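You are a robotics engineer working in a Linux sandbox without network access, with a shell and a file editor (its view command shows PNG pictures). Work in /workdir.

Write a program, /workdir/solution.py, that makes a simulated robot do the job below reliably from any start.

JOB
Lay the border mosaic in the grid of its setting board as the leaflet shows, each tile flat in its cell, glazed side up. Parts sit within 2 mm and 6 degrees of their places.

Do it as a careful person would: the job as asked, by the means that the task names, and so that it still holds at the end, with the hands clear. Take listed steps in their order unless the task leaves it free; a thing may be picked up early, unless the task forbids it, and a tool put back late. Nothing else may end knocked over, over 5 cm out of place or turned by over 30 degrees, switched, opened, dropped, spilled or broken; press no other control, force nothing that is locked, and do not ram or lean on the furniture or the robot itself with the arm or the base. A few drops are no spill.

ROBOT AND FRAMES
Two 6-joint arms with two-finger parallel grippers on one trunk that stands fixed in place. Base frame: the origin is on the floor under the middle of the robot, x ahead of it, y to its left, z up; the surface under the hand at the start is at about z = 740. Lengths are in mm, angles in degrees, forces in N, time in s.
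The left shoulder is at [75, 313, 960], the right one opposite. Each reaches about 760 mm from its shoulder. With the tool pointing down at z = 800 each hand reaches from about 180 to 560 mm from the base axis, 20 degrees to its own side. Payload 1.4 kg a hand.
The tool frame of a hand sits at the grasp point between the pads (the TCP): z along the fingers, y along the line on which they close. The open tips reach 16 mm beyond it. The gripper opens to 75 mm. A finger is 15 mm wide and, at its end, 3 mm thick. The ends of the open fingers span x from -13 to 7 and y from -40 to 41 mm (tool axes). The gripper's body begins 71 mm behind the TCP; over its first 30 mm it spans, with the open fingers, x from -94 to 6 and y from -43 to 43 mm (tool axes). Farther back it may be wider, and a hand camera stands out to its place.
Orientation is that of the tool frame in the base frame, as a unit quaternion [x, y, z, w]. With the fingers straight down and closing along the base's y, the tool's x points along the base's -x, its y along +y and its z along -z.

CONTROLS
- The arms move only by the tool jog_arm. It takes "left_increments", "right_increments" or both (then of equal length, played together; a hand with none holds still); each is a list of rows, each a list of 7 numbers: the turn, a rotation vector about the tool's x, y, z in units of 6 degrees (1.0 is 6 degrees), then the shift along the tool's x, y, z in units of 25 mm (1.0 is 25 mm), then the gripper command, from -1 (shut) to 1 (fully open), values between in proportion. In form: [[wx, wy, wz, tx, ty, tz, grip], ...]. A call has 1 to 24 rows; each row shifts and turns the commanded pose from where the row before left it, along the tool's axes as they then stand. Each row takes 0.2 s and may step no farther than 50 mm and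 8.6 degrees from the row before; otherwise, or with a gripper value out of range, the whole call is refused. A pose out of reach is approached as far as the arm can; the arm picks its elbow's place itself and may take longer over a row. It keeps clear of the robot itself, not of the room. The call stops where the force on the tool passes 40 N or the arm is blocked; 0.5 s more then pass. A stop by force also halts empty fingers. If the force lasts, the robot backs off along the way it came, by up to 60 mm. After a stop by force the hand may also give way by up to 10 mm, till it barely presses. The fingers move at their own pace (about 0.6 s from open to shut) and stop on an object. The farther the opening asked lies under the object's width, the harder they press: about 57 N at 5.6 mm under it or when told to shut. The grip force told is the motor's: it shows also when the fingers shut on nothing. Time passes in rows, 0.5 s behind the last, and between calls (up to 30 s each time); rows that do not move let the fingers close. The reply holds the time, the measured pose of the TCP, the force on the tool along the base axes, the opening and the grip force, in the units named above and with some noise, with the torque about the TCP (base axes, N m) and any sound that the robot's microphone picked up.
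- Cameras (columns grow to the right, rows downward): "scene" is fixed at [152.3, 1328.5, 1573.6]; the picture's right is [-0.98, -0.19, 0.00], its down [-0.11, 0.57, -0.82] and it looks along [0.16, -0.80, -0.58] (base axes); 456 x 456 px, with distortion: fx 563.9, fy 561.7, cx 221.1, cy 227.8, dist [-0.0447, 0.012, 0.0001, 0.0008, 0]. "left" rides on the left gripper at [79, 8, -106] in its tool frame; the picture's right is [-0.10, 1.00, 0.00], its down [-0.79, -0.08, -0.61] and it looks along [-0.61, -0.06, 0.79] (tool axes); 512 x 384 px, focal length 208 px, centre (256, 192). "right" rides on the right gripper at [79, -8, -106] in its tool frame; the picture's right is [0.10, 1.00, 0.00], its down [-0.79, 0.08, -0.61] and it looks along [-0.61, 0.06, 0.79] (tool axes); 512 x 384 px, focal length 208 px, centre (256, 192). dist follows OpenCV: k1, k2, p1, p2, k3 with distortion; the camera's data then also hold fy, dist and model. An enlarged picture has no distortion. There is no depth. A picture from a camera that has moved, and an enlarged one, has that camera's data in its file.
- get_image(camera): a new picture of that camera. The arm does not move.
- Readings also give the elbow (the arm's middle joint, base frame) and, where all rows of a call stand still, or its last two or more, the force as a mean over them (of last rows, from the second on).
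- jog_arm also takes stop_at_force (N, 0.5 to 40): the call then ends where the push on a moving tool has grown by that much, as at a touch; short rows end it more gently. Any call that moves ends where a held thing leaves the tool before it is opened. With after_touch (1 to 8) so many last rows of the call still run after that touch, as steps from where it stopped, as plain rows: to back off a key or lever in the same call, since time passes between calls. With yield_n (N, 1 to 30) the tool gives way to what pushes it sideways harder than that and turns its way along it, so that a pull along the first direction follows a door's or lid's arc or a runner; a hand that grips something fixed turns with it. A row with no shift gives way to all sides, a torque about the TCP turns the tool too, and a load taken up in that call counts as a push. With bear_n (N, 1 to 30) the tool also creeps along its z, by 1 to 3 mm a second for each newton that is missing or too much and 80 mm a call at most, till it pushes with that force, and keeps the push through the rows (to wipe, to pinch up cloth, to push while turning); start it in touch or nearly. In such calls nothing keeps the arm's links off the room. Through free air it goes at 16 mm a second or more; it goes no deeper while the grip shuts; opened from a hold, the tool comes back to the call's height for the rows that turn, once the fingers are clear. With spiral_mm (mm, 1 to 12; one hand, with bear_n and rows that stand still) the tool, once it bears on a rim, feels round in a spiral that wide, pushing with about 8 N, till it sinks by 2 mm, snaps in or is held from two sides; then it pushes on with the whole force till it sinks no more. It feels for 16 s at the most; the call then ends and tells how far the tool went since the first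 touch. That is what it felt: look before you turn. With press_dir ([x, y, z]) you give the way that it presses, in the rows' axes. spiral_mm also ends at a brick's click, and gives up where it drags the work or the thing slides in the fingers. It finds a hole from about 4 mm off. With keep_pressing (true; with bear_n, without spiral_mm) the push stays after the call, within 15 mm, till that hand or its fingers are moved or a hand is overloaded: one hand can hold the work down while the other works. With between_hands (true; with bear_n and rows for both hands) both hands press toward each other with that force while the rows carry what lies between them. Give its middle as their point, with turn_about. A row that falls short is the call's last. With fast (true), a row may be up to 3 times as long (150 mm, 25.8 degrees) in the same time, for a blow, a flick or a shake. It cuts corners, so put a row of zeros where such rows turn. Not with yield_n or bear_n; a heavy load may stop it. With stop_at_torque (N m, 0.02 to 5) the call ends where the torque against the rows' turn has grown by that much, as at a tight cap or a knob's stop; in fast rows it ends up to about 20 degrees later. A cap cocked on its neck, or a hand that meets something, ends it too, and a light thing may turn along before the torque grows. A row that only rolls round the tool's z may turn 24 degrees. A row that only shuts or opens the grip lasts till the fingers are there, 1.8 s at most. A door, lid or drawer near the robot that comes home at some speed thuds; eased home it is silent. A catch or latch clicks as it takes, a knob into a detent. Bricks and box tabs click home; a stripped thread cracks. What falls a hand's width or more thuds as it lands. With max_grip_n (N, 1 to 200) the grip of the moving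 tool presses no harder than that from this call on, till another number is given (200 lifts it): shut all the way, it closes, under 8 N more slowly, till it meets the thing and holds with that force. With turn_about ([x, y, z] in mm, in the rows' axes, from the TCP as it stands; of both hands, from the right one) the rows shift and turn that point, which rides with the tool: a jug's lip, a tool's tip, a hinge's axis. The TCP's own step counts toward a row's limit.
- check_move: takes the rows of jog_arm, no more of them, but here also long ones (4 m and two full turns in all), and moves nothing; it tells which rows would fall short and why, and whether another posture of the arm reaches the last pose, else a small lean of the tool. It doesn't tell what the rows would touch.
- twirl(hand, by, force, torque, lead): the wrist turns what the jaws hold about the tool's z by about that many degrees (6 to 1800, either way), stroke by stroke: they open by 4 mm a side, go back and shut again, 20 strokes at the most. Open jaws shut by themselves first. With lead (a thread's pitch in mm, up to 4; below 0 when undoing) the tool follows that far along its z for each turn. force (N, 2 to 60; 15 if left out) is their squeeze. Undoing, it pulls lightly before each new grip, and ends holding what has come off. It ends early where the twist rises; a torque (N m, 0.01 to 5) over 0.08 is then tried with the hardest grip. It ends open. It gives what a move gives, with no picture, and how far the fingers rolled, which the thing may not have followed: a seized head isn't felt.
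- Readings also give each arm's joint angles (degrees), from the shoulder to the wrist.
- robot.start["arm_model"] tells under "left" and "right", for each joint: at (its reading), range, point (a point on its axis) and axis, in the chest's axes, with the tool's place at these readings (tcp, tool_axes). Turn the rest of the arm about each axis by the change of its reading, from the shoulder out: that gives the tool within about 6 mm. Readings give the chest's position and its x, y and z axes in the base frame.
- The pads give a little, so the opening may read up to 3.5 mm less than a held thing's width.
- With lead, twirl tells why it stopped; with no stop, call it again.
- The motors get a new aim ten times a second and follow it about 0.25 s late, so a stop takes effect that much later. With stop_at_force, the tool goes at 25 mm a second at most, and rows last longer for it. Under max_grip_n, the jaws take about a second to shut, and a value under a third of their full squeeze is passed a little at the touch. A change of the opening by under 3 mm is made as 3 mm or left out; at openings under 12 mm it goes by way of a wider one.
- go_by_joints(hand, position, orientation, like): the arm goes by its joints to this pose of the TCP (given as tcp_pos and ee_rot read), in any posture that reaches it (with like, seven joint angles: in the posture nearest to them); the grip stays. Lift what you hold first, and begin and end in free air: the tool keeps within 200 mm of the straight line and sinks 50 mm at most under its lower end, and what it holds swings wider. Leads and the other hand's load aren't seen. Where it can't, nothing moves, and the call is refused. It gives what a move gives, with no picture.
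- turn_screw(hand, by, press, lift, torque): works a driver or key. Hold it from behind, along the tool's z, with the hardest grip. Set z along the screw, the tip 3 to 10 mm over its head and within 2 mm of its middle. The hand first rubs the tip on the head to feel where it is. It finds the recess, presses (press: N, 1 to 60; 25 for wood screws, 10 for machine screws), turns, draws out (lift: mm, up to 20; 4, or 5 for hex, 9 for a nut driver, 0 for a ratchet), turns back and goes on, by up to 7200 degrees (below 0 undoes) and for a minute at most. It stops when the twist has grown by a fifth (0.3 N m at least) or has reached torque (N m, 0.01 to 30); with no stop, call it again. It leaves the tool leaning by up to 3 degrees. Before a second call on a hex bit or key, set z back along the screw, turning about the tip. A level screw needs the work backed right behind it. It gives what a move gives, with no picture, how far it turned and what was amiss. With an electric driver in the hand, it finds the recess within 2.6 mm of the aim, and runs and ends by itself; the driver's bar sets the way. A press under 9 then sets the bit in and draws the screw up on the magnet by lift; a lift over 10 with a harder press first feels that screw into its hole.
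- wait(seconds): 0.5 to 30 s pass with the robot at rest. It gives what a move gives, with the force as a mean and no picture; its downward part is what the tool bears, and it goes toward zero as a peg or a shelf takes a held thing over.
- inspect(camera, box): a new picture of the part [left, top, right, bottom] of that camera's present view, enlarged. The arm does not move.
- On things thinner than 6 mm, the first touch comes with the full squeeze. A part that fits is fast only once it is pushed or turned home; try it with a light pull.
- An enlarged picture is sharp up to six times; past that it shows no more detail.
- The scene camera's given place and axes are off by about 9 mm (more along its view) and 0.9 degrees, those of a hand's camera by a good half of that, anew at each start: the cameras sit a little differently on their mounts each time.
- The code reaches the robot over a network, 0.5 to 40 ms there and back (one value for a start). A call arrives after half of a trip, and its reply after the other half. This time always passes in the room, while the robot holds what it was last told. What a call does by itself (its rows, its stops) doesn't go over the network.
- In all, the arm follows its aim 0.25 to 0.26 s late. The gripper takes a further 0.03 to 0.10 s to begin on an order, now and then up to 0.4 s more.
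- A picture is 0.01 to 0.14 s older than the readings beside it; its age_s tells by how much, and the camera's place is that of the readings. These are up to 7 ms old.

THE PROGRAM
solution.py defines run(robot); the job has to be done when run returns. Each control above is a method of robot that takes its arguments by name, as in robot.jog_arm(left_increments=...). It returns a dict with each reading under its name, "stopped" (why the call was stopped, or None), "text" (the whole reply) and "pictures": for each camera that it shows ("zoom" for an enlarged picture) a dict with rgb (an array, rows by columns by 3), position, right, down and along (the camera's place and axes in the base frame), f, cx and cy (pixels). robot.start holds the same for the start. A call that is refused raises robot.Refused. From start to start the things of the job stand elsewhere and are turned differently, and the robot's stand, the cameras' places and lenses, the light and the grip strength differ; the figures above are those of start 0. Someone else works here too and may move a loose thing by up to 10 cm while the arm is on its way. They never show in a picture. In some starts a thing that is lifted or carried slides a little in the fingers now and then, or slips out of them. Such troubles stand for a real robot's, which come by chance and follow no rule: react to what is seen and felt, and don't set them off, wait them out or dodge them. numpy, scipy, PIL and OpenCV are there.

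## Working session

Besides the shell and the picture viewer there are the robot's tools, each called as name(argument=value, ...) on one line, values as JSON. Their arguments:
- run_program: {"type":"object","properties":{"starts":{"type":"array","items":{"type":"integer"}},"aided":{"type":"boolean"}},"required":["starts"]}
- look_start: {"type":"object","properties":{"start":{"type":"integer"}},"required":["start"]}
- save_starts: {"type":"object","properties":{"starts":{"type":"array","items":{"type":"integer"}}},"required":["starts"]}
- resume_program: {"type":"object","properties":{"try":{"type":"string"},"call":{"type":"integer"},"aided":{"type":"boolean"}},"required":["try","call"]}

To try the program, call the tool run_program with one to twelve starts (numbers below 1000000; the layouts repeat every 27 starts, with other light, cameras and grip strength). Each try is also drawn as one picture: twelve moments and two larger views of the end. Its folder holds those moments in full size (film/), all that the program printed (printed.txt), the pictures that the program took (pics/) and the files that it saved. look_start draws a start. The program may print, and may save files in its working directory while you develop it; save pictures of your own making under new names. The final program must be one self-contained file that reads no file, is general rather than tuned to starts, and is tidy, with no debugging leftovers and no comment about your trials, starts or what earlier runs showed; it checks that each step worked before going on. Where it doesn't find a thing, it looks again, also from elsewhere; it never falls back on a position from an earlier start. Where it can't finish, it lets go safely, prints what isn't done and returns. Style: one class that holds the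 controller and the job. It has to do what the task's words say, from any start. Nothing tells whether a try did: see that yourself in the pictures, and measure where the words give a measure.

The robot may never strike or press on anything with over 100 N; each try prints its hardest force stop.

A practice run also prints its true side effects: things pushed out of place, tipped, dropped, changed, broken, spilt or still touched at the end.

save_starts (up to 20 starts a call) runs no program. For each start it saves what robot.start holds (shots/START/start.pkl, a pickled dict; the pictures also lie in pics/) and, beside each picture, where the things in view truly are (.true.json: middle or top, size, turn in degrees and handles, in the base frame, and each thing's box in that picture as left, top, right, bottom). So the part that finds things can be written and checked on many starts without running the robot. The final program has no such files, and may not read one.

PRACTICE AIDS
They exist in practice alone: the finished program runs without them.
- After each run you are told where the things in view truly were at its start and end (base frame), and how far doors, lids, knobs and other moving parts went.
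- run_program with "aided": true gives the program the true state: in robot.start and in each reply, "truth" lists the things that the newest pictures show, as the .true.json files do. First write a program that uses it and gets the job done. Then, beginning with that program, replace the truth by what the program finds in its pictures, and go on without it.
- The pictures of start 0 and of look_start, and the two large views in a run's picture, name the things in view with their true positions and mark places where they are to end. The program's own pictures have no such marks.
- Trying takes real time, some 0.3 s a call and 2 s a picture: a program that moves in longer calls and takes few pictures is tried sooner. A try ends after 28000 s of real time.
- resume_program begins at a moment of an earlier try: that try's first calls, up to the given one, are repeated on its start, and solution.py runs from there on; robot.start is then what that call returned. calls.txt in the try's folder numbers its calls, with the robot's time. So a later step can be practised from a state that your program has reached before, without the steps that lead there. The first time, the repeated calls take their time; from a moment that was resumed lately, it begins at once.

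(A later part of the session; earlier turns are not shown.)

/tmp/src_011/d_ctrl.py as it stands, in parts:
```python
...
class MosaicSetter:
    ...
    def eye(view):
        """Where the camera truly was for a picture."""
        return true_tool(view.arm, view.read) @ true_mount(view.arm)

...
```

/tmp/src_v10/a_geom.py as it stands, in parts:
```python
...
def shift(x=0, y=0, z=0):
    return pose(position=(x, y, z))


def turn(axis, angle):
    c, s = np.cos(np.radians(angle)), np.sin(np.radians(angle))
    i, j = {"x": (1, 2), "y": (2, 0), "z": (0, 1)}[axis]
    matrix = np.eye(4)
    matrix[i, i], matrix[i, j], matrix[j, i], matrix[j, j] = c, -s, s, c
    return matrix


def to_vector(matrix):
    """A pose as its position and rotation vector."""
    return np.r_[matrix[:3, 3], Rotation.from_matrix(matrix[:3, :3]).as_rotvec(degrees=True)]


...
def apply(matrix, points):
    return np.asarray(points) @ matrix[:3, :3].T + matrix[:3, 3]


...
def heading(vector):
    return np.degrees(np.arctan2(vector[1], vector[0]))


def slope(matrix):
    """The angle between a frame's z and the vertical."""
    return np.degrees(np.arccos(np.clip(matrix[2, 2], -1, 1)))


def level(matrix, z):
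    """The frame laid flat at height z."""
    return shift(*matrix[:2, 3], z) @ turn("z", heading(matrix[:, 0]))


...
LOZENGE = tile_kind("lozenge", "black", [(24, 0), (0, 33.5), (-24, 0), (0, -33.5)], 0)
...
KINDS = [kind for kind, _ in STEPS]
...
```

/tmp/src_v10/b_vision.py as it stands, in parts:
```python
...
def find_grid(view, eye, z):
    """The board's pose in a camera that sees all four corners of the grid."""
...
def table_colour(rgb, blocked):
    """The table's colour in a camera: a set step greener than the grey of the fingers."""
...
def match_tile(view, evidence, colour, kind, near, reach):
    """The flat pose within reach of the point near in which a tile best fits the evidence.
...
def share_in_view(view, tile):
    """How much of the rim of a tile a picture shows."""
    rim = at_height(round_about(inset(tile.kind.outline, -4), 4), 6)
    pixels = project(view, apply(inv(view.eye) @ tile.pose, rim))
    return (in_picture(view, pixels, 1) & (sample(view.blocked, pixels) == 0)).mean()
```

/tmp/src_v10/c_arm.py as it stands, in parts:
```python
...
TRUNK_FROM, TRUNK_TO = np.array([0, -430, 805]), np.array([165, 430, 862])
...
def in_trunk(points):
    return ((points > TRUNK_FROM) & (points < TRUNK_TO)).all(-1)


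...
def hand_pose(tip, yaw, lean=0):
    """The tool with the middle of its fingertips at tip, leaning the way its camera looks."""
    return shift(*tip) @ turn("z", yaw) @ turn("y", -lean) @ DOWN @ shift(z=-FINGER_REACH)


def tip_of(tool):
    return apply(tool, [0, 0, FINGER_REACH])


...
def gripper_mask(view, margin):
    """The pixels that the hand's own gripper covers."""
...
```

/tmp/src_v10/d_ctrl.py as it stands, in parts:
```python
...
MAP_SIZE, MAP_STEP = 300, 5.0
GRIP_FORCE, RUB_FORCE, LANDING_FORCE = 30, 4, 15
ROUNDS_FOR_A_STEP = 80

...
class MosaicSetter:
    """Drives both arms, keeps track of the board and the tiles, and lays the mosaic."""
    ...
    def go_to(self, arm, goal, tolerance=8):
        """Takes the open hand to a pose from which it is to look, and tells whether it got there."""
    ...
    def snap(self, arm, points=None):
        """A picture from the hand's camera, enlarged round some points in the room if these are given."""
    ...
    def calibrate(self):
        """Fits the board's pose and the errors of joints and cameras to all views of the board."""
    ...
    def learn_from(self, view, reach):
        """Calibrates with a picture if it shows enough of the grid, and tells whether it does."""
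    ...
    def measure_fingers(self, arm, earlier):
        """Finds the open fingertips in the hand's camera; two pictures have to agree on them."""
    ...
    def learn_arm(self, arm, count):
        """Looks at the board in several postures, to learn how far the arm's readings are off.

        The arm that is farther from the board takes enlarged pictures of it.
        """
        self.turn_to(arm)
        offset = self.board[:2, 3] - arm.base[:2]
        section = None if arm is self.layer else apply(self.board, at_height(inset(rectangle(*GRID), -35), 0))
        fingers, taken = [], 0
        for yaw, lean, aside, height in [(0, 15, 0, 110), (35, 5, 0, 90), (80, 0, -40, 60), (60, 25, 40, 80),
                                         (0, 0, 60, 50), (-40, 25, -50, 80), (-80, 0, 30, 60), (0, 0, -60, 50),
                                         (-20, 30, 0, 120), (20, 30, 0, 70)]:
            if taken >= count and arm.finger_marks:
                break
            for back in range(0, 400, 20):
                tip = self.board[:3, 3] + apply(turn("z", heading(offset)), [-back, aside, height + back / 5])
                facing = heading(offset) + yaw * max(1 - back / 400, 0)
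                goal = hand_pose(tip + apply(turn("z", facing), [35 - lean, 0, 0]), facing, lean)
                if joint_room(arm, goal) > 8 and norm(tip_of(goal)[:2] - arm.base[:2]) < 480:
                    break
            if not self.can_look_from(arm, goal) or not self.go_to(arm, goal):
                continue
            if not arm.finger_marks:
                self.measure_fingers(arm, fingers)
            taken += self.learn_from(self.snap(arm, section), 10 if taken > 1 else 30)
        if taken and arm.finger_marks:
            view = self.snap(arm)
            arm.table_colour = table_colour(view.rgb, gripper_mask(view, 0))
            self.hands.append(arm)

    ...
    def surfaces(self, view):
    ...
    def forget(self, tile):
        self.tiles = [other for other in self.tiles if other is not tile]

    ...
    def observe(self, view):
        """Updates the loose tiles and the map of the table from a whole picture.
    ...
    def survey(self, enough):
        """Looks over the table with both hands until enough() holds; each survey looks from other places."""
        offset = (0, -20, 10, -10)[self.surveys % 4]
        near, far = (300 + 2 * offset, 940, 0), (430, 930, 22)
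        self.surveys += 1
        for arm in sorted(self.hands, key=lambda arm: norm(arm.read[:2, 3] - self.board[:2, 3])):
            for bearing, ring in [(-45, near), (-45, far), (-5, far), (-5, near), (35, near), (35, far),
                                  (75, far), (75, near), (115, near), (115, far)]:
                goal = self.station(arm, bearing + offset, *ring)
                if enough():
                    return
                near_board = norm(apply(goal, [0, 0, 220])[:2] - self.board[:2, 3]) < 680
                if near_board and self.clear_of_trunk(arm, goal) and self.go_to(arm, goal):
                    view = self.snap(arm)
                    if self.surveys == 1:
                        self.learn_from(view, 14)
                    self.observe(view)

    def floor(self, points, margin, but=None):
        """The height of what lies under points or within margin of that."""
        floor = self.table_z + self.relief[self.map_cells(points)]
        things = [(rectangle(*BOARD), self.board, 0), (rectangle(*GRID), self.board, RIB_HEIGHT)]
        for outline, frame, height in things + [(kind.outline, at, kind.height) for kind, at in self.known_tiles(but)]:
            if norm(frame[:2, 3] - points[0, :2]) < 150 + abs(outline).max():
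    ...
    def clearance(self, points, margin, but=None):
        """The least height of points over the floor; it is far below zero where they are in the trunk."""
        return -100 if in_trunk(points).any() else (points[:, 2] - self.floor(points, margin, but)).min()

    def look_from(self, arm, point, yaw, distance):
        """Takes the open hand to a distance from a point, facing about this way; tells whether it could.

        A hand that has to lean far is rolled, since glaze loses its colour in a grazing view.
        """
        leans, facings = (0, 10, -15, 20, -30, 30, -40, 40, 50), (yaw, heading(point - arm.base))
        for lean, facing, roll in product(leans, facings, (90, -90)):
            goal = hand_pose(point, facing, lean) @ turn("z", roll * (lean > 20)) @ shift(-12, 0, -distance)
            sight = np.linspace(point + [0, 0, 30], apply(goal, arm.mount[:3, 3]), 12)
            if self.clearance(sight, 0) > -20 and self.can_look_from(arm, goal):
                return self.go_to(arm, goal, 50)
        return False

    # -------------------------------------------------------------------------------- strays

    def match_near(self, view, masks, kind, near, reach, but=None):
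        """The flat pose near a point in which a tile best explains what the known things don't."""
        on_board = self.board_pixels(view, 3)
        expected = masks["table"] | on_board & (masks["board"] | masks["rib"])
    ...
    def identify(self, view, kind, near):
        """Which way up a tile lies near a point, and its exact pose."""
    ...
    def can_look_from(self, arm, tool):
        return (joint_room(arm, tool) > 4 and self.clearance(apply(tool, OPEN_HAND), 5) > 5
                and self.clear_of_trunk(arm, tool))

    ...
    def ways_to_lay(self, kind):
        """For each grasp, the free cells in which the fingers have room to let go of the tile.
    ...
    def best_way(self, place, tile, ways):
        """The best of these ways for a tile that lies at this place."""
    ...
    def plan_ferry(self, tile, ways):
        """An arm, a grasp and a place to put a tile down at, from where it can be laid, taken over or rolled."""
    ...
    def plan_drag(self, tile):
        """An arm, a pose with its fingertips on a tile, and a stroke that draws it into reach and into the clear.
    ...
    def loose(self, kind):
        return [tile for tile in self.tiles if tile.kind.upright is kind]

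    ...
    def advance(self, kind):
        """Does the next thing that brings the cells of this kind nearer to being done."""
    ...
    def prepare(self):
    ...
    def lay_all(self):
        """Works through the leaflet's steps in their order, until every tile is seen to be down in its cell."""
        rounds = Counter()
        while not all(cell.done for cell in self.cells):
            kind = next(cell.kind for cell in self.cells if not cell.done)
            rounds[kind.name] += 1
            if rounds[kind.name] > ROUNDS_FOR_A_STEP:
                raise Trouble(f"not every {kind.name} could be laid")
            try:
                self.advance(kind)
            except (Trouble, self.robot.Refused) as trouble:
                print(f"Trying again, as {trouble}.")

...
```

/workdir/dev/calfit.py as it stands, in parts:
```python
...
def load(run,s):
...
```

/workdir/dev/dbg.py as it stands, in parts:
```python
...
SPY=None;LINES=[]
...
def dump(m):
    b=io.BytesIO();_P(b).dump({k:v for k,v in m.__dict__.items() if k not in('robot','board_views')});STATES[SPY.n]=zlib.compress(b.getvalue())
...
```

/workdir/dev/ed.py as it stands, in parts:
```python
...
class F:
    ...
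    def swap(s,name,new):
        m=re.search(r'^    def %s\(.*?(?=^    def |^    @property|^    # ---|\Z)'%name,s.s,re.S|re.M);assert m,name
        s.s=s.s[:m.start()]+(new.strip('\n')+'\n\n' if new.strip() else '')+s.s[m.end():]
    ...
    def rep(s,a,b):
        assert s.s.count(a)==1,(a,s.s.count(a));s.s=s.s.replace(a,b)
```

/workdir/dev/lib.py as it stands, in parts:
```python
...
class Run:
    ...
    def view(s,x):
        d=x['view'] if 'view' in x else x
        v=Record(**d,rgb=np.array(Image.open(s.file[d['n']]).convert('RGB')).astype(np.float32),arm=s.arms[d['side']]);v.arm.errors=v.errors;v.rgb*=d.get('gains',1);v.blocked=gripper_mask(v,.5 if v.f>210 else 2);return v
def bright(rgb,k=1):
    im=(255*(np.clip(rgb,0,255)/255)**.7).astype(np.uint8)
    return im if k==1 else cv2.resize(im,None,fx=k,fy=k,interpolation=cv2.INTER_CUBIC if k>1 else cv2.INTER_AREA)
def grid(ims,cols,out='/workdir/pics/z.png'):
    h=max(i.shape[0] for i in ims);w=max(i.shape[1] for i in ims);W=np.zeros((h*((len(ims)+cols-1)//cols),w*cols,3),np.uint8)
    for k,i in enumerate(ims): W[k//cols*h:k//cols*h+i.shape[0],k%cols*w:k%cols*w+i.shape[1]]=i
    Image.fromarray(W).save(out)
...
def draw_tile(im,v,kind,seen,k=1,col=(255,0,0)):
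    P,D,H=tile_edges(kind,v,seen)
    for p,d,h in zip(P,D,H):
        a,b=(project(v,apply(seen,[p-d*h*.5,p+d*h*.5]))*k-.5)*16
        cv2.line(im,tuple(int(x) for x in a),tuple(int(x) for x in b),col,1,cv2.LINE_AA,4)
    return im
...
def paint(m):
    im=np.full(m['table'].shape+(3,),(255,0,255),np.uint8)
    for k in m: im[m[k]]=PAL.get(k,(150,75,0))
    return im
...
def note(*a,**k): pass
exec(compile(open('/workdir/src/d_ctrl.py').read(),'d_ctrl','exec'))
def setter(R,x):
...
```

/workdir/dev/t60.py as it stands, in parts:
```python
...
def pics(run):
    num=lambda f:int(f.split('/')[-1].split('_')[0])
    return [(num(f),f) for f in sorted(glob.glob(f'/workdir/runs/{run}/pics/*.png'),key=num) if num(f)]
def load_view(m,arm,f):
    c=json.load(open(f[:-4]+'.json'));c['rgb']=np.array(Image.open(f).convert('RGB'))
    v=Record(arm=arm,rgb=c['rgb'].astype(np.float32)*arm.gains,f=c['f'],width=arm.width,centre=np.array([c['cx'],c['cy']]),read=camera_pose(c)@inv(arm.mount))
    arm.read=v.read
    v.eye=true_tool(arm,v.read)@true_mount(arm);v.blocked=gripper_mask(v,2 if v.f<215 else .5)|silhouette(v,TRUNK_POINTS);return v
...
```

```bash
cd /workdir && ls runs/038_start16/pics/*.png | sed 's/.*\///;s/.png//' | sort -n | head -85 | tr '\n' ' '; cat > /tmp/b.py <<'EOF'
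__name__='x';exec(open('/workdir/dev/t60.py').read())
run='038_start16';F=dict(pics(run))
m=MosaicSetter(Record(start=pickle.load(open('/workdir/shots/16/start.pkl','rb'))));L=m.arms[0];m.layer=L;z=762;fing=[]
for n,f in pics(run):
    if n>47: break
    v=load_view(m,L,f)
    if m.board is None:
        fit=find_grid(v,v.eye,z) if n>5 else None
        if fit: m.board=level(v.eye@fit.pose,z);m.board_views.append((v,fit.pose));m.calibrate()
    elif 'zoom' in f: m.snap=lambda *a:v;m.measure_fingers(L,fing)
    else: print(n,m.learn_from(v,14),end=';');last=v
del m.snap
L.table_colour=table_colour(last.rgb,gripper_mask(last,0));m.hands=[L]
away = heading(m.board[:, 1] * np.sign(m.board[:2, 1] @ (m.board[:2, 3] - m.layer.base[:2])))
m.map = shift(*m.board[:2, 3], m.table_z) @ turn("z", away) @ shift(*[-MAP_SIZE * MAP_STEP / 2] * 2)
m.cells[0].tile=m.cells[0].pose
print(L.errors,to_vector(m.board),L.table_colour,L.base)
pickle.dump((L.errors,m.board,L.table_colour,m.map),open('/tmp/s16.pkl','wb'))
EOF
python3 /tmp/b.py; cat > /tmp/c.py <<'EOF'
__name__='x';exec(open('/workdir/dev/t60.py').read())
def log(*a): print(*[round(x,2) if isinstance(x,float) else x for x in a])
run='038_start16';F=dict(pics(run))
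m=MosaicSetter(Record(start=pickle.load(open('/workdir/shots/16/start.pkl','rb'))));L=m.arms[0];m.layer=L;m.hands=m.arms[:]
L.errors,m.board,L.table_colour,m.map=pickle.load(open('/tmp/s16.pkl','rb'))
c=min(m.cells[:2],key=lambda c:norm((m.board@c.pose)[:2,3]-[308,376]));c.tile=c.pose;c.seated=True
ims=[]
for n in (277,626,391):
    v=load_view(m,L,F[n]);t=m.identify(v,LOZENGE,np.array([185,407,m.table_z]));print(n,t.kind.name,to_vector(t.pose),t.merit,share_in_view(v,t))
    ims+=[draw_tile(bright(v.rgb),v,t.kind,inv(v.eye)@t.pose),paint(m.surfaces(v))]
for n in (357,387,554):
    v=load_view(m,L,F[n]);M=m.surfaces(v);t=match_tile(v,(~M['table']&(v.blocked==0)).astype(np.float32)-M['table'],M['black'],LOZENGE,np.array([185,407,m.table_z]),20);print(n,t.score,t.colour,share_in_view(v,t));ims.append(paint(M))
grid([cv2.resize(i,(448,336)) for i in ims],3)
EOF
python3 /tmp/c.py
```

```text
000_left 000_right 000_scene 005_left 008_left 012_zoom 013_left 017_zoom 018_left 021_zoom 022_left 027_zoom 028_left 032_zoom 033_left 038_left 041_left 045_left 046_left 052_zoom 053_zoom 057_zoom 058_zoom 063_zoom 064_zoom 069_zoom 070_zoom 074_zoom 075_zoom 080_zoom 081_zoom 086_zoom 087_zoom 093_zoom 094_zoom 099_zoom 100_zoom 104_zoom 105_zoom 110_left 114_left 117_left 121_left 125_left 128_left 132_left 136_left 140_left 143_left 149_left 154_left 157_left 160_left 164_left 167_left 172_left 176_left 179_left 183_left 186_left 190_zoom 191_zoom 202_zoom 203_zoom 207_zoom 208_zoom 213_zoom 214_zoom 219_zoom 220_zoom 223_left 227_left 230_left 233_left 236_left 240_left 243_left 246_left 249_left 254_left 258_left 261_left 266_left 269_left 273_left 13 True;18 True;22 True;28 True;33 True;38 True;41 True;45 True;46 True;[-0.02  0.73  0.42  2.25 -1.59  1.55 -1.12 -1.19  2.47 -0.22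  0.22  0.43  0.13 -1.09] [296.91 294.74 764.66  -0.    -0.   -90.4 ] [0.09 0.11 4.82] [ 60.3 300.  919.3]
      hypo lozenge 0 0.43 0.33 0.4 1.65 0.72 [ 0.39  1.31 -1.65  3.83  1.86 -4.66]
      hypo lozenge 0 0.43 0.33 0.4 1.65 0.72 [ 0.39  1.31 -1.65  3.83  1.86 -4.66]
      hypo lozenge on its side 0 0.54 0.58 0.16 3.24 0.67 [-1.43 -1.08 -3.24  1.69 -1.74  0.07]
      hypo lozenge on its side 0 0.54 0.58 0.16 3.24 0.67 [-1.43 -1.08 -3.24  1.69 -1.74  0.07]
      hypo lozenge on its side 180 0.54 0.58 0.2 3.42 0.67 [-0.41 -0.2  -3.42 -1.09 -3.07 -0.76]
      hypo lozenge on its side 180 0.54 0.58 0.2 3.42 0.67 [-0.41 -0.2  -3.42 -1.09 -3.07 -0.76]
      hypo lozenge upside down 0 0.35 0.0 0.61 2.37 0.62 [ 1.35  0.18 -2.37  0.79 -1.59 -3.65]
      hypo lozenge upside down 0 0.35 0.0 0.61 2.37 0.62 [ 1.35  0.18 -2.37  0.79 -1.59 -3.65]
277 lozenge [171.86 400.26 741.01   2.11   4.    68.06] 0.7193894419402792 0.4375
      hypo lozenge 0 0.35 0.27 0.43 3.25 0.65 [ 0.36  0.84  3.25 -1.69 -0.22 -0.35]
      hypo lozenge 0 0.35 0.27 0.43 3.25 0.65 [ 0.36  0.84  3.25 -1.69 -0.22 -0.35]
      hypo lozenge on its side 0 0.5 0.49 0.16 4.2 0.61 [-0.88 -0.8  -4.2   2.2  -3.7   0.63]
      hypo lozenge on its side 0 0.5 0.49 0.16 4.2 0.61 [-0.88 -0.8  -4.2   2.2  -3.7   0.63]
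      hypo lozenge on its side 180 0.5 0.49 0.2 2.5 0.66 [ 0.04 -0.51 -2.5  -1.2   0.16 -0.34]
      hypo lozenge on its side 180 0.5 0.49 0.2 2.5 0.66 [ 0.04 -0.51 -2.5  -1.2   0.16 -0.34]
      hypo lozenge upside down 0 0.29 0.0 0.68 0.83 0.66 [ 1.29  0.46 -0.83 -0.05  0.64  0.73]
      hypo lozenge upside down 0 0.29 0.0 0.68 0.83 0.66 [ 1.29  0.46 -0.83 -0.05  0.64  0.73]
626 lozenge upside down [171.94 400.36 741.84  -0.71   0.32 121.99] 0.6611797244186574 0.4375
      hypo lozenge 0 0.13 0.0 0.23 1.6 0.0 [ 1.86 -1.25  1.6  -0.41  0.59  0.91]
      hypo lozenge 0 0.13 0.0 0.23 1.6 0.0 [ 1.86 -1.25  1.6  -0.41  0.59  0.91]
      hypo lozenge on its side 0 0.17 0.0 0.0 0.0 -0.63 [ 0. -0.  0.  0.  0. -0.]
      hypo lozenge on its side 0 0.17 0.0 0.0 0.0 -0.63 [ 0. -0.  0. -0.  0.  0.]
      hypo lozenge on its side 180 0.17 0.0 0.0 0.0 -0.63 [ 0.  0.  0.  0.  0. -0.]
      hypo lozenge on its side 180 0.17 0.0 0.0 0.0 -0.63 [ 0.  0.  0.  0. -0.  0.]
      hypo lozenge upside down 0 0.12 0.0 0.36 3.12 0.13 [-0.16 -2.2   3.12  0.   -1.44 -1.61]
      hypo lozenge upside down 0 0.12 0.0 0.36 3.12 0.13 [-0.16 -2.2   3.12  0.   -1.44 -1.61]
391 lozenge upside down [205.21 393.42 745.78   1.16  -1.11  90.55] 0.13196170529310663 0.3125
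357 0.4577164 0.32535514 0.5
387 0.68006897 0.50414866 0.625
554 0.65337884 0.45191133 0.5625
```

View /workdir/pics/z.png

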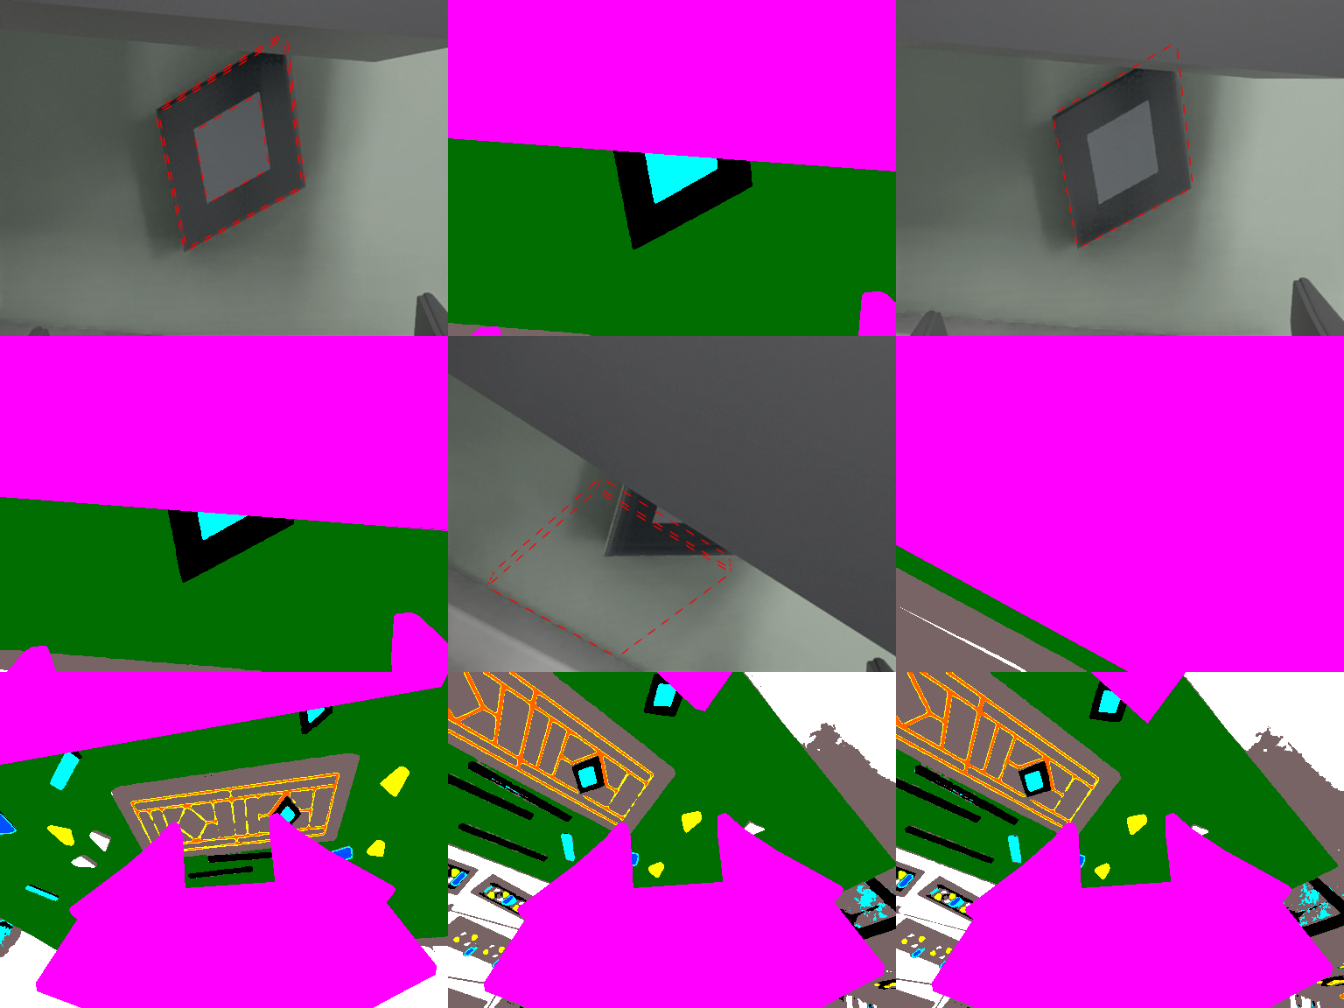

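```bash
cd /workdir && python3 - <<'EOF'
exec(open('dev/ed.py').read())
with F('src/d_ctrl.py') as f:
    f.swap('look_from','''    def look_from(self, arm, point, yaw, distance):
        """Takes the open hand to a distance from a point, facing about this way; tells whether it could.

        A hand that has to lean far is rolled, since glaze loses its colour in a grazing view.
        Near the trunk it may be rolled too, so that it sees as far under the plate as it can.
        """
        leans, facings = (0, 10, -15, 20, -30, 30, -40, 40, 50), (yaw, heading(point - arm.base))
        near_trunk = point[0] < TRUNK_TO[0] + 80 and abs(point[1]) < TRUNK_TO[1] + 40
        for under, lean, facing, roll in product((45, 25, -20) if near_trunk else (-20,), leans, facings, (0, 90, -90)):
            if (lean > 20) == bool(roll) or roll and near_trunk:
                goal = hand_pose(point, facing, lean) @ turn("z", roll) @ shift(-12, 0, -distance)
                eye = apply(goal, arm.mount[:3, 3])
                if (not in_trunk(np.linspace(point - [under, 0, 0], eye, 40)).any()
                        and self.clearance(np.linspace(point + [0, 0, 30], eye, 12), 0) > -20
                        and self.can_look_from(arm, goal)):
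                    return self.go_to(arm, goal, 50)
        return False
''')
    f.rep('''                    self.observe(view)

''','''                    self.observe(view)
        for arm, y in product(self.hands, (400, 240, 80)):
            spot = np.array([TRUNK_TO[0] + 15, (y + offset) * np.sign(arm.base[1]), self.table_z])
            if not enough() and self.look_from(arm, spot, heading(spot - arm.base), 120):
                self.observe(self.snap(arm))

''')
    f.rep('''        """Looks over the table with both hands until enough() holds; each survey looks from other places."""''',
          '''        """Looks over the table, then under the trunk's plate, until enough() holds; each time from other places."""''')
    f.rep("ROUNDS_FOR_A_STEP = 80","ROUNDS_FOR_A_STEP, MOST_SURVEYS = 80, 8")
    f.rep("            if rounds[kind.name] > ROUNDS_FOR_A_STEP:","            if rounds[kind.name] > ROUNDS_FOR_A_STEP or self.surveys > MOST_SURVEYS:")
EOF
grep -n "check_move\|clear_of_trunk" dev/sim.py dev/t52.py | cut -c1-260; sed -n '/def look_from/,/# ---/p' src/d_ctrl.py | tail -5
cat > /tmp/d.py <<'EOF'
__name__='x';exec(open('/workdir/dev/t60.py').read())
run='038_start16';F=dict(pics(run))
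m=MosaicSetter(Record(start=pickle.load(open('/workdir/shots/16/start.pkl','rb'))));L=m.arms[0];m.layer=L;m.hands=m.arms[:]
L.errors,m.board,L.table_colour,m.map=pickle.load(open('/tmp/s16.pkl','rb'))
for n,f in pics(run):
    if 110<=n<=186: m.observe(load_view(m,L,f))
print([len(m.loose(k)) for k in KINDS])
m.tiles=[t for t in m.tiles if t.kind is not LOZENGE]
c=min(m.cells[:2],key=lambda c:norm((m.board@c.pose)[:2,3]-[308,376]));c.tile=c.pose;c.seated=True
def cot(arm,tool):
    x,y,_=apply(tool,arm.wrist);return x>215 or abs(y)>500
m.clear_of_trunk=cot
def go(arm,goal,tol): print('   ',arm.side,'tip',tip_of(goal).round(),'eye',apply(goal,arm.mount[:3,3]).round(),'wrist',apply(goal,arm.wrist).round(),round(180-slope(goal)));return True
m.go_to=go
for p in ([172,400],[180,240],[180,80],[150,400],[150,250],[200,315]):
    p=np.array([*p,m.table_z]);print(p)
    for d in (140,120,35): m.look_from(L,p,heading(p-L.base),d) or print('    none',d)
for xy,a in (((172,400),68),((185,407),69),((160,380),20),((175,300),0),((170,150),45)):
    t=Record(kind=LOZENGE,pose=shift(*xy,m.table_z)@turn('z',a),range=200);m.tiles.append(t);ways=m.ways_to_lay(LOZENGE);t0=time.time()
    w=m.best_way(t.pose,t,ways);print(xy,'way',w and (w.grasp.lean,w.grasp.height))
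    if not w:
        p=m.plan_ferry(t,ways);print('  ferry',p and (p[1].lean,p[2][:3,3]))
    p=m.plan_drag(t);print('  drag',p and (180-slope(p[1]),tip_of(p[1]),p[2]),time.time()-t0);m.forget(t)
EOF
OMP_NUM_THREADS=1 timeout 280 python3 /tmp/d.py
```

```text
dev/sim.py:7:    R=Run(name);m=from_map(R);m.clear_of_trunk=trunk;rng=np.random.default_rng(seed);ev=[]
dev/t52.py:5:        m=from_map(R);m.clear_of_trunk=trunk
                        and self.can_look_from(arm, goal)):
                    return self.go_to(arm, goal, 50)
        return False

    # -------------------------------------------------------------------------------- strays
[1, 4, 4, 2, 4, 4]
[172.   400.   742.66]
    left tip [232. 438. 864.] eye [230. 542. 966.] wrist [ 329.  466. 1022.] 30
    left tip [225. 431. 847.] eye [222. 536. 949.] wrist [ 322.  459. 1004.] 30
    none 35
[180.   240.   742.66]
    left tip [207. 213. 878.] eye [278. 267. 994.] wrist [ 230.  153. 1054.] 15
    left tip [202. 215. 859.] eye [273. 269. 975.] wrist [ 225.  155. 1035.] 15
    left tip [198. 231. 773.] eye [161. 258. 912.] wrist [279. 191. 938.] 15
[180.    80.   742.66]
    left tip [203.  38. 875.] eye [ 188.   82. 1014.] wrist [ 246.  -41. 1039.] 15
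    left tip [205.  58. 859.] eye [147.  -1. 979.] wrist [ 267.   38. 1035.] 15
    none 35
[150.   400.   742.66]
    left tip [219. 459. 850.] eye [216. 575. 939.] wrist [330. 517. 990.] 40
    left tip [199. 437. 847.] eye [185. 540. 949.] wrist [ 293.  475. 1004.] 30
    none 35
[150.   250.   742.66]
    left tip [223. 196. 850.] eye [335. 224. 939.] wrist [304. 100. 990.] 40
    left tip [212. 202. 835.] eye [324. 230. 923.] wrist [292. 106. 974.] 40
    none 35
[200.   315.   742.66]
    left tip [248. 320. 875.] eye [ 202.  323. 1014.] wrist [ 337.  330. 1039.] 15
    left tip [242. 320. 855.] eye [196. 322. 994.] wrist [ 332.  329. 1020.] 15
    left tip [221. 317. 773.] eye [175. 320. 912.] wrist [310. 327. 938.] 15
(172, 400) way None
  ferry None
  drag (np.float64(35.0), array([172.  , 400.  , 753.66]), array([ 38.82, 144.89,   0.  ])) 0.21108794212341309
(185, 407) way None
  ferry None
  drag (np.float64(19.99999999999997), array([185.  , 407.  , 753.66]), array([  0., 150.,   0.])) 0.2241525650024414
(160, 380) way None
  ferry None
  drag (np.float64(35.0), array([160.  , 380.  , 753.66]), array([ 38.82, 144.89,   0.  ])) 0.2072000503540039
(175, 300) way None
  ferry None
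  drag (np.float64(35.0), array([175.  , 300.  , 753.66]), array([  0., 150.,   0.])) 0.2143092155456543
(170, 150) way None
  ferry None
  drag (np.float64(35.0), array([170.  , 150.  , 753.66]), array([ 77.78, -77.78,   0.  ])) 0.2174060344696045
```

```bash
cd /workdir && python3 - <<'EOF'
exec(open('dev/ed.py').read())
with F('src/d_ctrl.py') as f:
    f.rep('''        Near the trunk it may be rolled too, so that it sees as far under the plate as it can.
''','''        Near the trunk it may be rolled and drawn back too, so that it sees as far under the plate as it can.
''')
    f.rep('''        for under, lean, facing, roll in product((45, 25, -20) if near_trunk else (-20,), leans, facings, (0, 90, -90)):
''','''        sights = product((45, 25, -20), (0, 30, 60)) if near_trunk else [(-20, 0)]
        for (under, back), lean, facing, roll in product(sights, leans, facings, (0, 90, -90)):
''')
    f.rep('''turn("z", roll) @ shift(-12, 0, -distance)''','''turn("z", roll) @ shift(-12, 0, -distance - back)''')
EOF
OMP_NUM_THREADS=1 timeout 280 python3 /tmp/d.py | head -21 | cut -c1-120
cat > dev/e39.py <<'EOF'
def main(robot):
    m=MosaicSetter(robot);m.prepare()
    for _ in range(14):
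        if all(c.tile is not None for c in m.cells[:2]) or SPY.n>480: break
        try: m.advance(LOZENGE)
        except (Trouble,robot.Refused) as e: pass
    for l in LINES:
        if any(k in l for k in('survey','TILE','DRAG','FERRY','TROUBLE','FOUND','SEARCH','LAID')): print(l[:130])
EOF
./build.sh dev/e39.py
```

```text
[1, 4, 4, 2, 4, 4]
[172.   400.   742.66]
    left tip [232. 438. 864.] eye [230. 542. 966.] wrist [ 329.  466. 1022.] 30
    left tip [225. 431. 847.] eye [222. 536. 949.] wrist [ 322.  459. 1004.] 30
    left tip [204. 413. 799.] eye [202. 517. 901.] wrist [301. 441. 957.] 30
[180.   240.   742.66]
    left tip [207. 213. 878.] eye [278. 267. 994.] wrist [ 230.  153. 1054.] 15
    left tip [202. 215. 859.] eye [273. 269. 975.] wrist [ 225.  155. 1035.] 15
    left tip [214. 236. 799.] eye [227. 141. 909.] wrist [316. 235. 957.] 30
[180.    80.   742.66]
    left tip [203.  38. 875.] eye [ 188.   82. 1014.] wrist [ 246.  -41. 1039.] 15
    left tip [205.  58. 859.] eye [147.  -1. 979.] wrist [ 267.   38. 1035.] 15
    left tip [208.  29. 819.] eye [211.  40. 965.] wrist [269. -84. 955.] 30
[150.   400.   742.66]
    left tip [219. 459. 850.] eye [216. 575. 939.] wrist [330. 517. 990.] 40
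    left tip [199. 437. 847.] eye [185. 540. 949.] wrist [ 293.  475. 1004.] 30
    left tip [200. 437. 815.] eye [197. 554. 904.] wrist [311. 495. 955.] 40
[150.   250.   742.66]
    left tip [223. 196. 850.] eye [335. 224. 939.] wrist [304. 100. 990.] 40
    left tip [212. 202. 835.] eye [324. 230. 923.] wrist [292. 106. 974.] 40
    left tip [197. 210. 815.] eye [310. 238. 904.] wrist [278. 114. 955.] 40
```

run_program(starts=[43,70], aided=true)

```text
start 43: the program ran to its end; ended at 310 s after 530 calls; force stops 0; side effects: none; picture: runs/040_start43/film.png
truly, at the start (base frame, mm): wide bar tile middle [256.0, -79.0, 745.0], turned 86.0 degrees; lozenge tile middle [522.0, 139.0, 745.0], turned -119.0 degrees; narrow bar tile middle [467.0, 392.0, 745.0], turned -65.0 degrees; narrow bar tile middle [210.0, 81.0, 745.0], turned -145.0 degrees; corner tile middle [329.0, 60.0, 745.0], turned -43.0 degrees; corner tile middle [376.0, 1.0, 745.0], turned 22.0 degrees; corner tile middle [419.0, 559.0, 745.0], turned -110.0 degrees; corner tile middle [522.0, 785.0, 745.0], turned 162.0 degrees; pencil tile middle [526.0, 301.0, 747.0], turned 92.0 degrees; pencil tile middle [562.0, -46.0, 747.0], turned 39.0 degrees; wide bar tile middle [430.0, 478.0, 745.0], turned 19.0 degrees; lozenge tile middle [185.0, 407.0, 745.0], turned 69.0 degrees; narrow bar tile middle [241.0, -119.0, 745.0], turned -95.0 degrees; narrow bar tile middle [447.0, -146.0, 745.0], turned 123.0 degrees; corner tile middle [345.0, 733.0, 745.0], turned 52.0 degrees; corner tile middle [245.0, 630.0, 745.0], turned 103.0 degrees
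truly, at the end (base frame, mm): lozenge tile middle [308.0, 376.0, 767.0], turned -90.0 degrees; narrow bar tile middle [467.0, 392.0, 745.0], turned -65.0 degrees; corner tile middle [329.0, 60.0, 745.0], turned -43.0 degrees; corner tile middle [376.0, 1.0, 745.0], turned 22.0 degrees; corner tile middle [419.0, 559.0, 745.0], turned -110.0 degrees; corner tile middle [522.0, 785.0, 745.0], turned 162.0 degrees; pencil tile middle [526.0, 301.0, 747.0], turned 92.0 degrees; pencil tile middle [562.0, -46.0, 747.0], turned 39.0 degrees; wide bar tile middle [430.0, 478.0, 745.0], turned 19.0 degrees; lozenge tile middle [179.0, 408.0, 745.0], turned 68.0 degrees; narrow bar tile middle [241.0, -119.0, 745.0], turned -95.0 degrees; narrow bar tile middle [447.0, -146.0, 745.0], turned 123.0 degrees; corner tile middle [345.0, 733.0, 745.0], turned 52.0 degrees; corner tile middle [245.0, 630.0, 745.0], turned 103.0 degrees; corner tile middle [309.0, 1.0, 745.0], turned 66.0 degrees; corner tile middle [291.0, 539.0, 745.0], turned -130.0 degrees
 127  137.8 survey [2, 4, 4, 2, 4, 4]
 130  143.9 TILE lozenge [513.73 139.56 742.86  63.06] (3.5, 0, 36)
 133  147.0 TROUBLE Trouble the lozenge isn't where it was
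 136  150.4 SEARCH lozenge [513.73 139.56 742.86] lozenge [443.23 145.56 742.86  63.06] 0.85
 139  153.3 FOUND lozenge [441.83 146.44 742.74] 64.41 0.70 1.47
 139  153.3 TILE lozenge [441.85 146.49 742.86  64.41] (3.5, 0, 36)
 183  190.2 LAID lozenge [ 0.07 -0.22 -0.46  0.11  0.44 -0.23] [-0.63 -0.4  -0.29 -0.52] 0.60
 187  199.0 TILE lozenge [171.44 402.39 742.86  72.76] None
 246  199.0 DRAG left 45.00 [  0. 150.   0.]
 248  209.3 TROUBLE Trouble the left arm fell short of its goal
 252  212.8 TILE lozenge [170.94 401.91 742.86  72.76] None
 311  212.8 DRAG left 45.00 [  0. 150.   0.]
 332  251.5 TROUBLE Trouble the lozenge isn't where it was
 335  254.9 SEARCH lozenge [169.59 551.65 742.86] lozenge on its side [ 99.5  508.1  742.86  87.43] 0.35
 338  258.1 SEARCH lozenge [244.59 626.65 742.86] lozenge [229.59 758.65 742.86 174.62] 0.29
 342  261.4 SEARCH lozenge [ 94.59 476.65 742.86] lozenge on its side [ 91.59 562.15 742.86  93.26] 0.48
 345  265.0 FOUND lozenge upside down [ 76.86 529.37 742.08] 19.02 1.13 0.40
 349  269.3 SEARCH lozenge [244.59 476.65 742.86] lozenge on its side [183.09 404.65 742.86 122.41] 0.53
 353  274.6 FOUND lozenge [164.93 402.67 743.35] 68.89 1.38 1.33
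 439  274.6 TROUBLE Trouble a lozenge seems to be out of reach
 442  292.5 SEARCH lozenge [165.06 402.17 742.86] lozenge [163.86 403.24 742.86  67.91] 0.90
 446  295.4 FOUND lozenge [164.69 401.98 742.39] 68.46 1.91 1.32
 446  295.4 TILE lozenge [164.93 402.25 742.86  68.46] None
 530  295.4 TROUBLE Trouble a lozenge seems to be out of reach
calls 530 sim 295.4 real 696 cpu 78

start 70: the program ran to its end; ended at 272 s after 432 calls; force stops 0; side effects: none; picture: runs/040_start70/film.png
truly, at the start (base frame, mm): wide bar tile middle [256.0, -79.0, 745.0], turned 86.0 degrees; lozenge tile middle [522.0, 139.0, 745.0], turned -119.0 degrees; narrow bar tile middle [467.0, 392.0, 745.0], turned -65.0 degrees; narrow bar tile middle [210.0, 81.0, 745.0], turned -145.0 degrees; corner tile middle [329.0, 60.0, 745.0], turned -43.0 degrees; corner tile middle [376.0, 1.0, 745.0], turned 22.0 degrees; corner tile middle [419.0, 559.0, 745.0], turned -110.0 degrees; corner tile middle [522.0, 785.0, 745.0], turned 162.0 degrees; pencil tile middle [526.0, 301.0, 747.0], turned 92.0 degrees; pencil tile middle [562.0, -46.0, 747.0], turned 39.0 degrees; wide bar tile middle [430.0, 478.0, 745.0], turned 19.0 degrees; lozenge tile middle [185.0, 407.0, 745.0], turned 69.0 degrees; narrow bar tile middle [241.0, -119.0, 745.0], turned -95.0 degrees; narrow bar tile middle [447.0, -146.0, 745.0], turned 123.0 degrees; corner tile middle [345.0, 733.0, 745.0], turned 52.0 degrees; corner tile middle [245.0, 630.0, 745.0], turned 103.0 degrees
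truly, at the end (base frame, mm): wide bar tile middle [256.0, -79.0, 745.0], turned 86.0 degrees; lozenge tile middle [308.0, 376.0, 767.0], turned -90.0 degrees; narrow bar tile middle [467.0, 392.0, 745.0], turned -65.0 degrees; narrow bar tile middle [210.0, 81.0, 745.0], turned -145.0 degrees; corner tile middle [329.0, 60.0, 745.0], turned -43.0 degrees; corner tile middle [376.0, 1.0, 745.0], turned 22.0 degrees; corner tile middle [419.0, 559.0, 745.0], turned -110.0 degrees; corner tile middle [522.0, 785.0, 745.0], turned 162.0 degrees; pencil tile middle [526.0, 301.0, 747.0], turned 92.0 degrees; wide bar tile middle [430.0, 478.0, 745.0], turned 19.0 degrees; lozenge tile middle [308.0, 235.0, 767.0], turned 90.0 degrees; narrow bar tile middle [447.0, -146.0, 745.0], turned 123.0 degrees; corner tile middle [345.0, 733.0, 745.0], turned 52.0 degrees; corner tile middle [245.0, 630.0, 745.0], turned 103.0 degrees; corner tile middle [309.0, 1.0, 745.0], turned 66.0 degrees; corner tile middle [291.0, 539.0, 745.0], turned -130.0 degrees
 116  134.7 survey [2, 4, 4, 2, 4, 4]
 119  140.8 TILE lozenge [513.56 139.87 743.02  63.06] (3.5, 0, 36)
 156  172.1 LAID lozenge [-0.11  0.08 -0.59 -0.29  0.7  -0.49] [-0.86 -0.74 -0.32 -0.43] 0.51
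 160  181.2 TILE lozenge [171.7  402.56 743.02  67.91] None
 219  181.2 DRAG left 45.00 [  0. 150.   0.]
 221  190.6 TROUBLE Trouble the left arm fell short of its goal
 224  193.0 TILE lozenge [171.59 402.99 743.02  72.76] None
 283  193.0 DRAG left 45.00 [  0. 150.   0.]
 285  202.3 TROUBLE Trouble the left arm fell short of its goal
 348  204.7 DRAG left 45.00 [  0. 150.   0.]
 350  214.4 TROUBLE Trouble the left arm fell short of its goal
 353  216.8 TILE lozenge [171.69 402.73 743.02  72.76] None
 378  216.8 DRAG left 35.00 [  0. 150.   0.]
 399  244.0 TILE lozenge [168.56 556.75 743.02  72.76] (3.5, 0, 36)
calls 432 sim 271.5 real 594 cpu 55
```

```bash
cd /workdir; ls runs | tail -5; wc -l src/*.py; grep -n "def " src/d_ctrl.py
```

```text
037_start42
038_start16
038_start17
040_start43
040_start70
   222 src/a_geom.py
   456 src/b_vision.py
   244 src/c_arm.py
  1158 src/d_ctrl.py
  2080 total
20:    def __init__(self, robot):
33:    def take_readings(self, arm, reply):
41:    def rest(self, arm):
50:    def jog(self, arm, steps, **options):
63:    def move(self, arm, *goals, stride=45, **options):
66:    def settle(self, arm, goal):
75:    def set_opening(self, arm, opening, **options):
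79:    def raised(self, arm, tool):
84:    def route(self, arm, goal):
86:        def in_the_clear(tool):
98:    def travel(self, arm, goal, tolerance=8):
105:    def park(self, arm):
108:    def turn_to(self, arm):
114:    def go_to(self, arm, goal, tolerance=8):
126:    def table_z(self):
130:    def carry_z(self):
133:    def station(self, arm, bearing, radius, z, lean=0):
140:    def snap(self, arm, points=None):
158:    def close_up(self, arm, kind, tile, margin):
164:    def calibrate(self):
166:        def misses(x):
184:    def learn_from(self, view, reach):
195:    def find_board(self):
203:    def close_in_on_board(self, view):
226:    def measure_fingers(self, arm, earlier):
238:    def learn_arm(self, arm, count):
270:    def map_cells(self, points):
273:    def board_pixels(self, view, margin, bottom=-BOARD_THICKNESS, top=0):
277:    def known_tiles(self, but=None):
282:    def surfaces(self, view):
294:    def forget(self, tile):
297:    def lose(self, tile):
302:    def observe(self, view):
307:        def rivals(tile, new):
310:        def outdated(tile):
331:    def raise_relief(self):
340:    def survey(self, enough):
362:    def floor(self, points, margin, but=None):
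372:    def clearance(self, points, margin, but=None):
376:    def look_from(self, arm, point, yaw, distance):
397:    def match_near(self, view, masks, kind, near, reach, but=None):
407:    def resting(self, kind, place):
415:    def match_stray(self, view, masks, kind, near, reach):
424:    def identify(self, view, kind, near):
443:    def search(self, kind, point):
473:    def take_in(self, tile, eye):
488:    def ground(self, tile, eye, under, over):
497:    def nearest_hand(self, point):
500:    def clear_of_trunk(self, arm, tool):
512:    def reaches(self, arm, tool):
516:    def can_look_from(self, arm, tool):
520:    def posture_at(self, cell, tip, turns):
522:        def hidden(tool):
530:    def opening_for(self, place, grasp, tile):
537:    def can_pick(self, arm, place, grasp, tile):
541:    def ways_to_lay(self, kind):
556:    def best_way(self, place, tile, ways):
567:    def room(self, points, but):
577:    def free_places(self, tile, arms, gap=15):
593:    def plan_ferry(self, tile, ways):
595:        def serves(place, choice):
614:    def plan_roll(self, tile):
626:    def plan_drag(self, tile):
633:        def cost(stroke):
663:    def approach(self, arm, tile, hover):
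681:    def locate(self, arm, tile):
693:    def pick(self, arm, tile, grasp):
731:    def lift(self, arm):
738:    def let_go(self, arm, opening, back=0):
745:    def bear_down(self, arm, steps):
748:    def touch_down(self, arm):
757:    def put_down(self, arm, place):
770:    def rub(self, arm, stroke, stride):
783:    def drag(self, tile):
808:    def neighbours(self, cell):
811:    def register(self, cell, tile):
813:        def visible(points, directions, tiles):
841:    def measure_load(self, arm, neighbours=()):
843:        def fit_within(prior, slide):
859:    def misalignment(self, way, board, height=None):
869:    def line_up(self, way, board, tolerance, tries, height=None):
881:    def lower(self, way, recheck):
900:    def lay(self, tile, way):
915:    def ready(self, way, board, attempt):
919:    def register_on_tiles(self, cell, view):
929:    def view_cell(self, cell):
947:    def fit_at_cell(self, views, cell, shape, prior, spread):
958:    def examine(self, cell, views):
963:        def best_of(guesses):
991:    def looks_perched(self, cell, views):
993:        def fit(prior, spread):
1001:    def check_neighbours(self, cell, views):
1009:    def seat(self, cell):
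1026:    def loose(self, kind):
1029:    def lacks(self, kind):
1032:    def failures(self, tile):
1035:    def choose_tile(self, kind, ways):
1037:        def effort(tile):
1060:    def fetch(self, kind):
1080:    def finish_cell(self, cell):
1094:    def advance(self, kind):
1107:    def put_back(self):
1112:    def prepare(self):
1126:    def lay_all(self):
1139:    def look_over(self):
1145:    def run(self):
```

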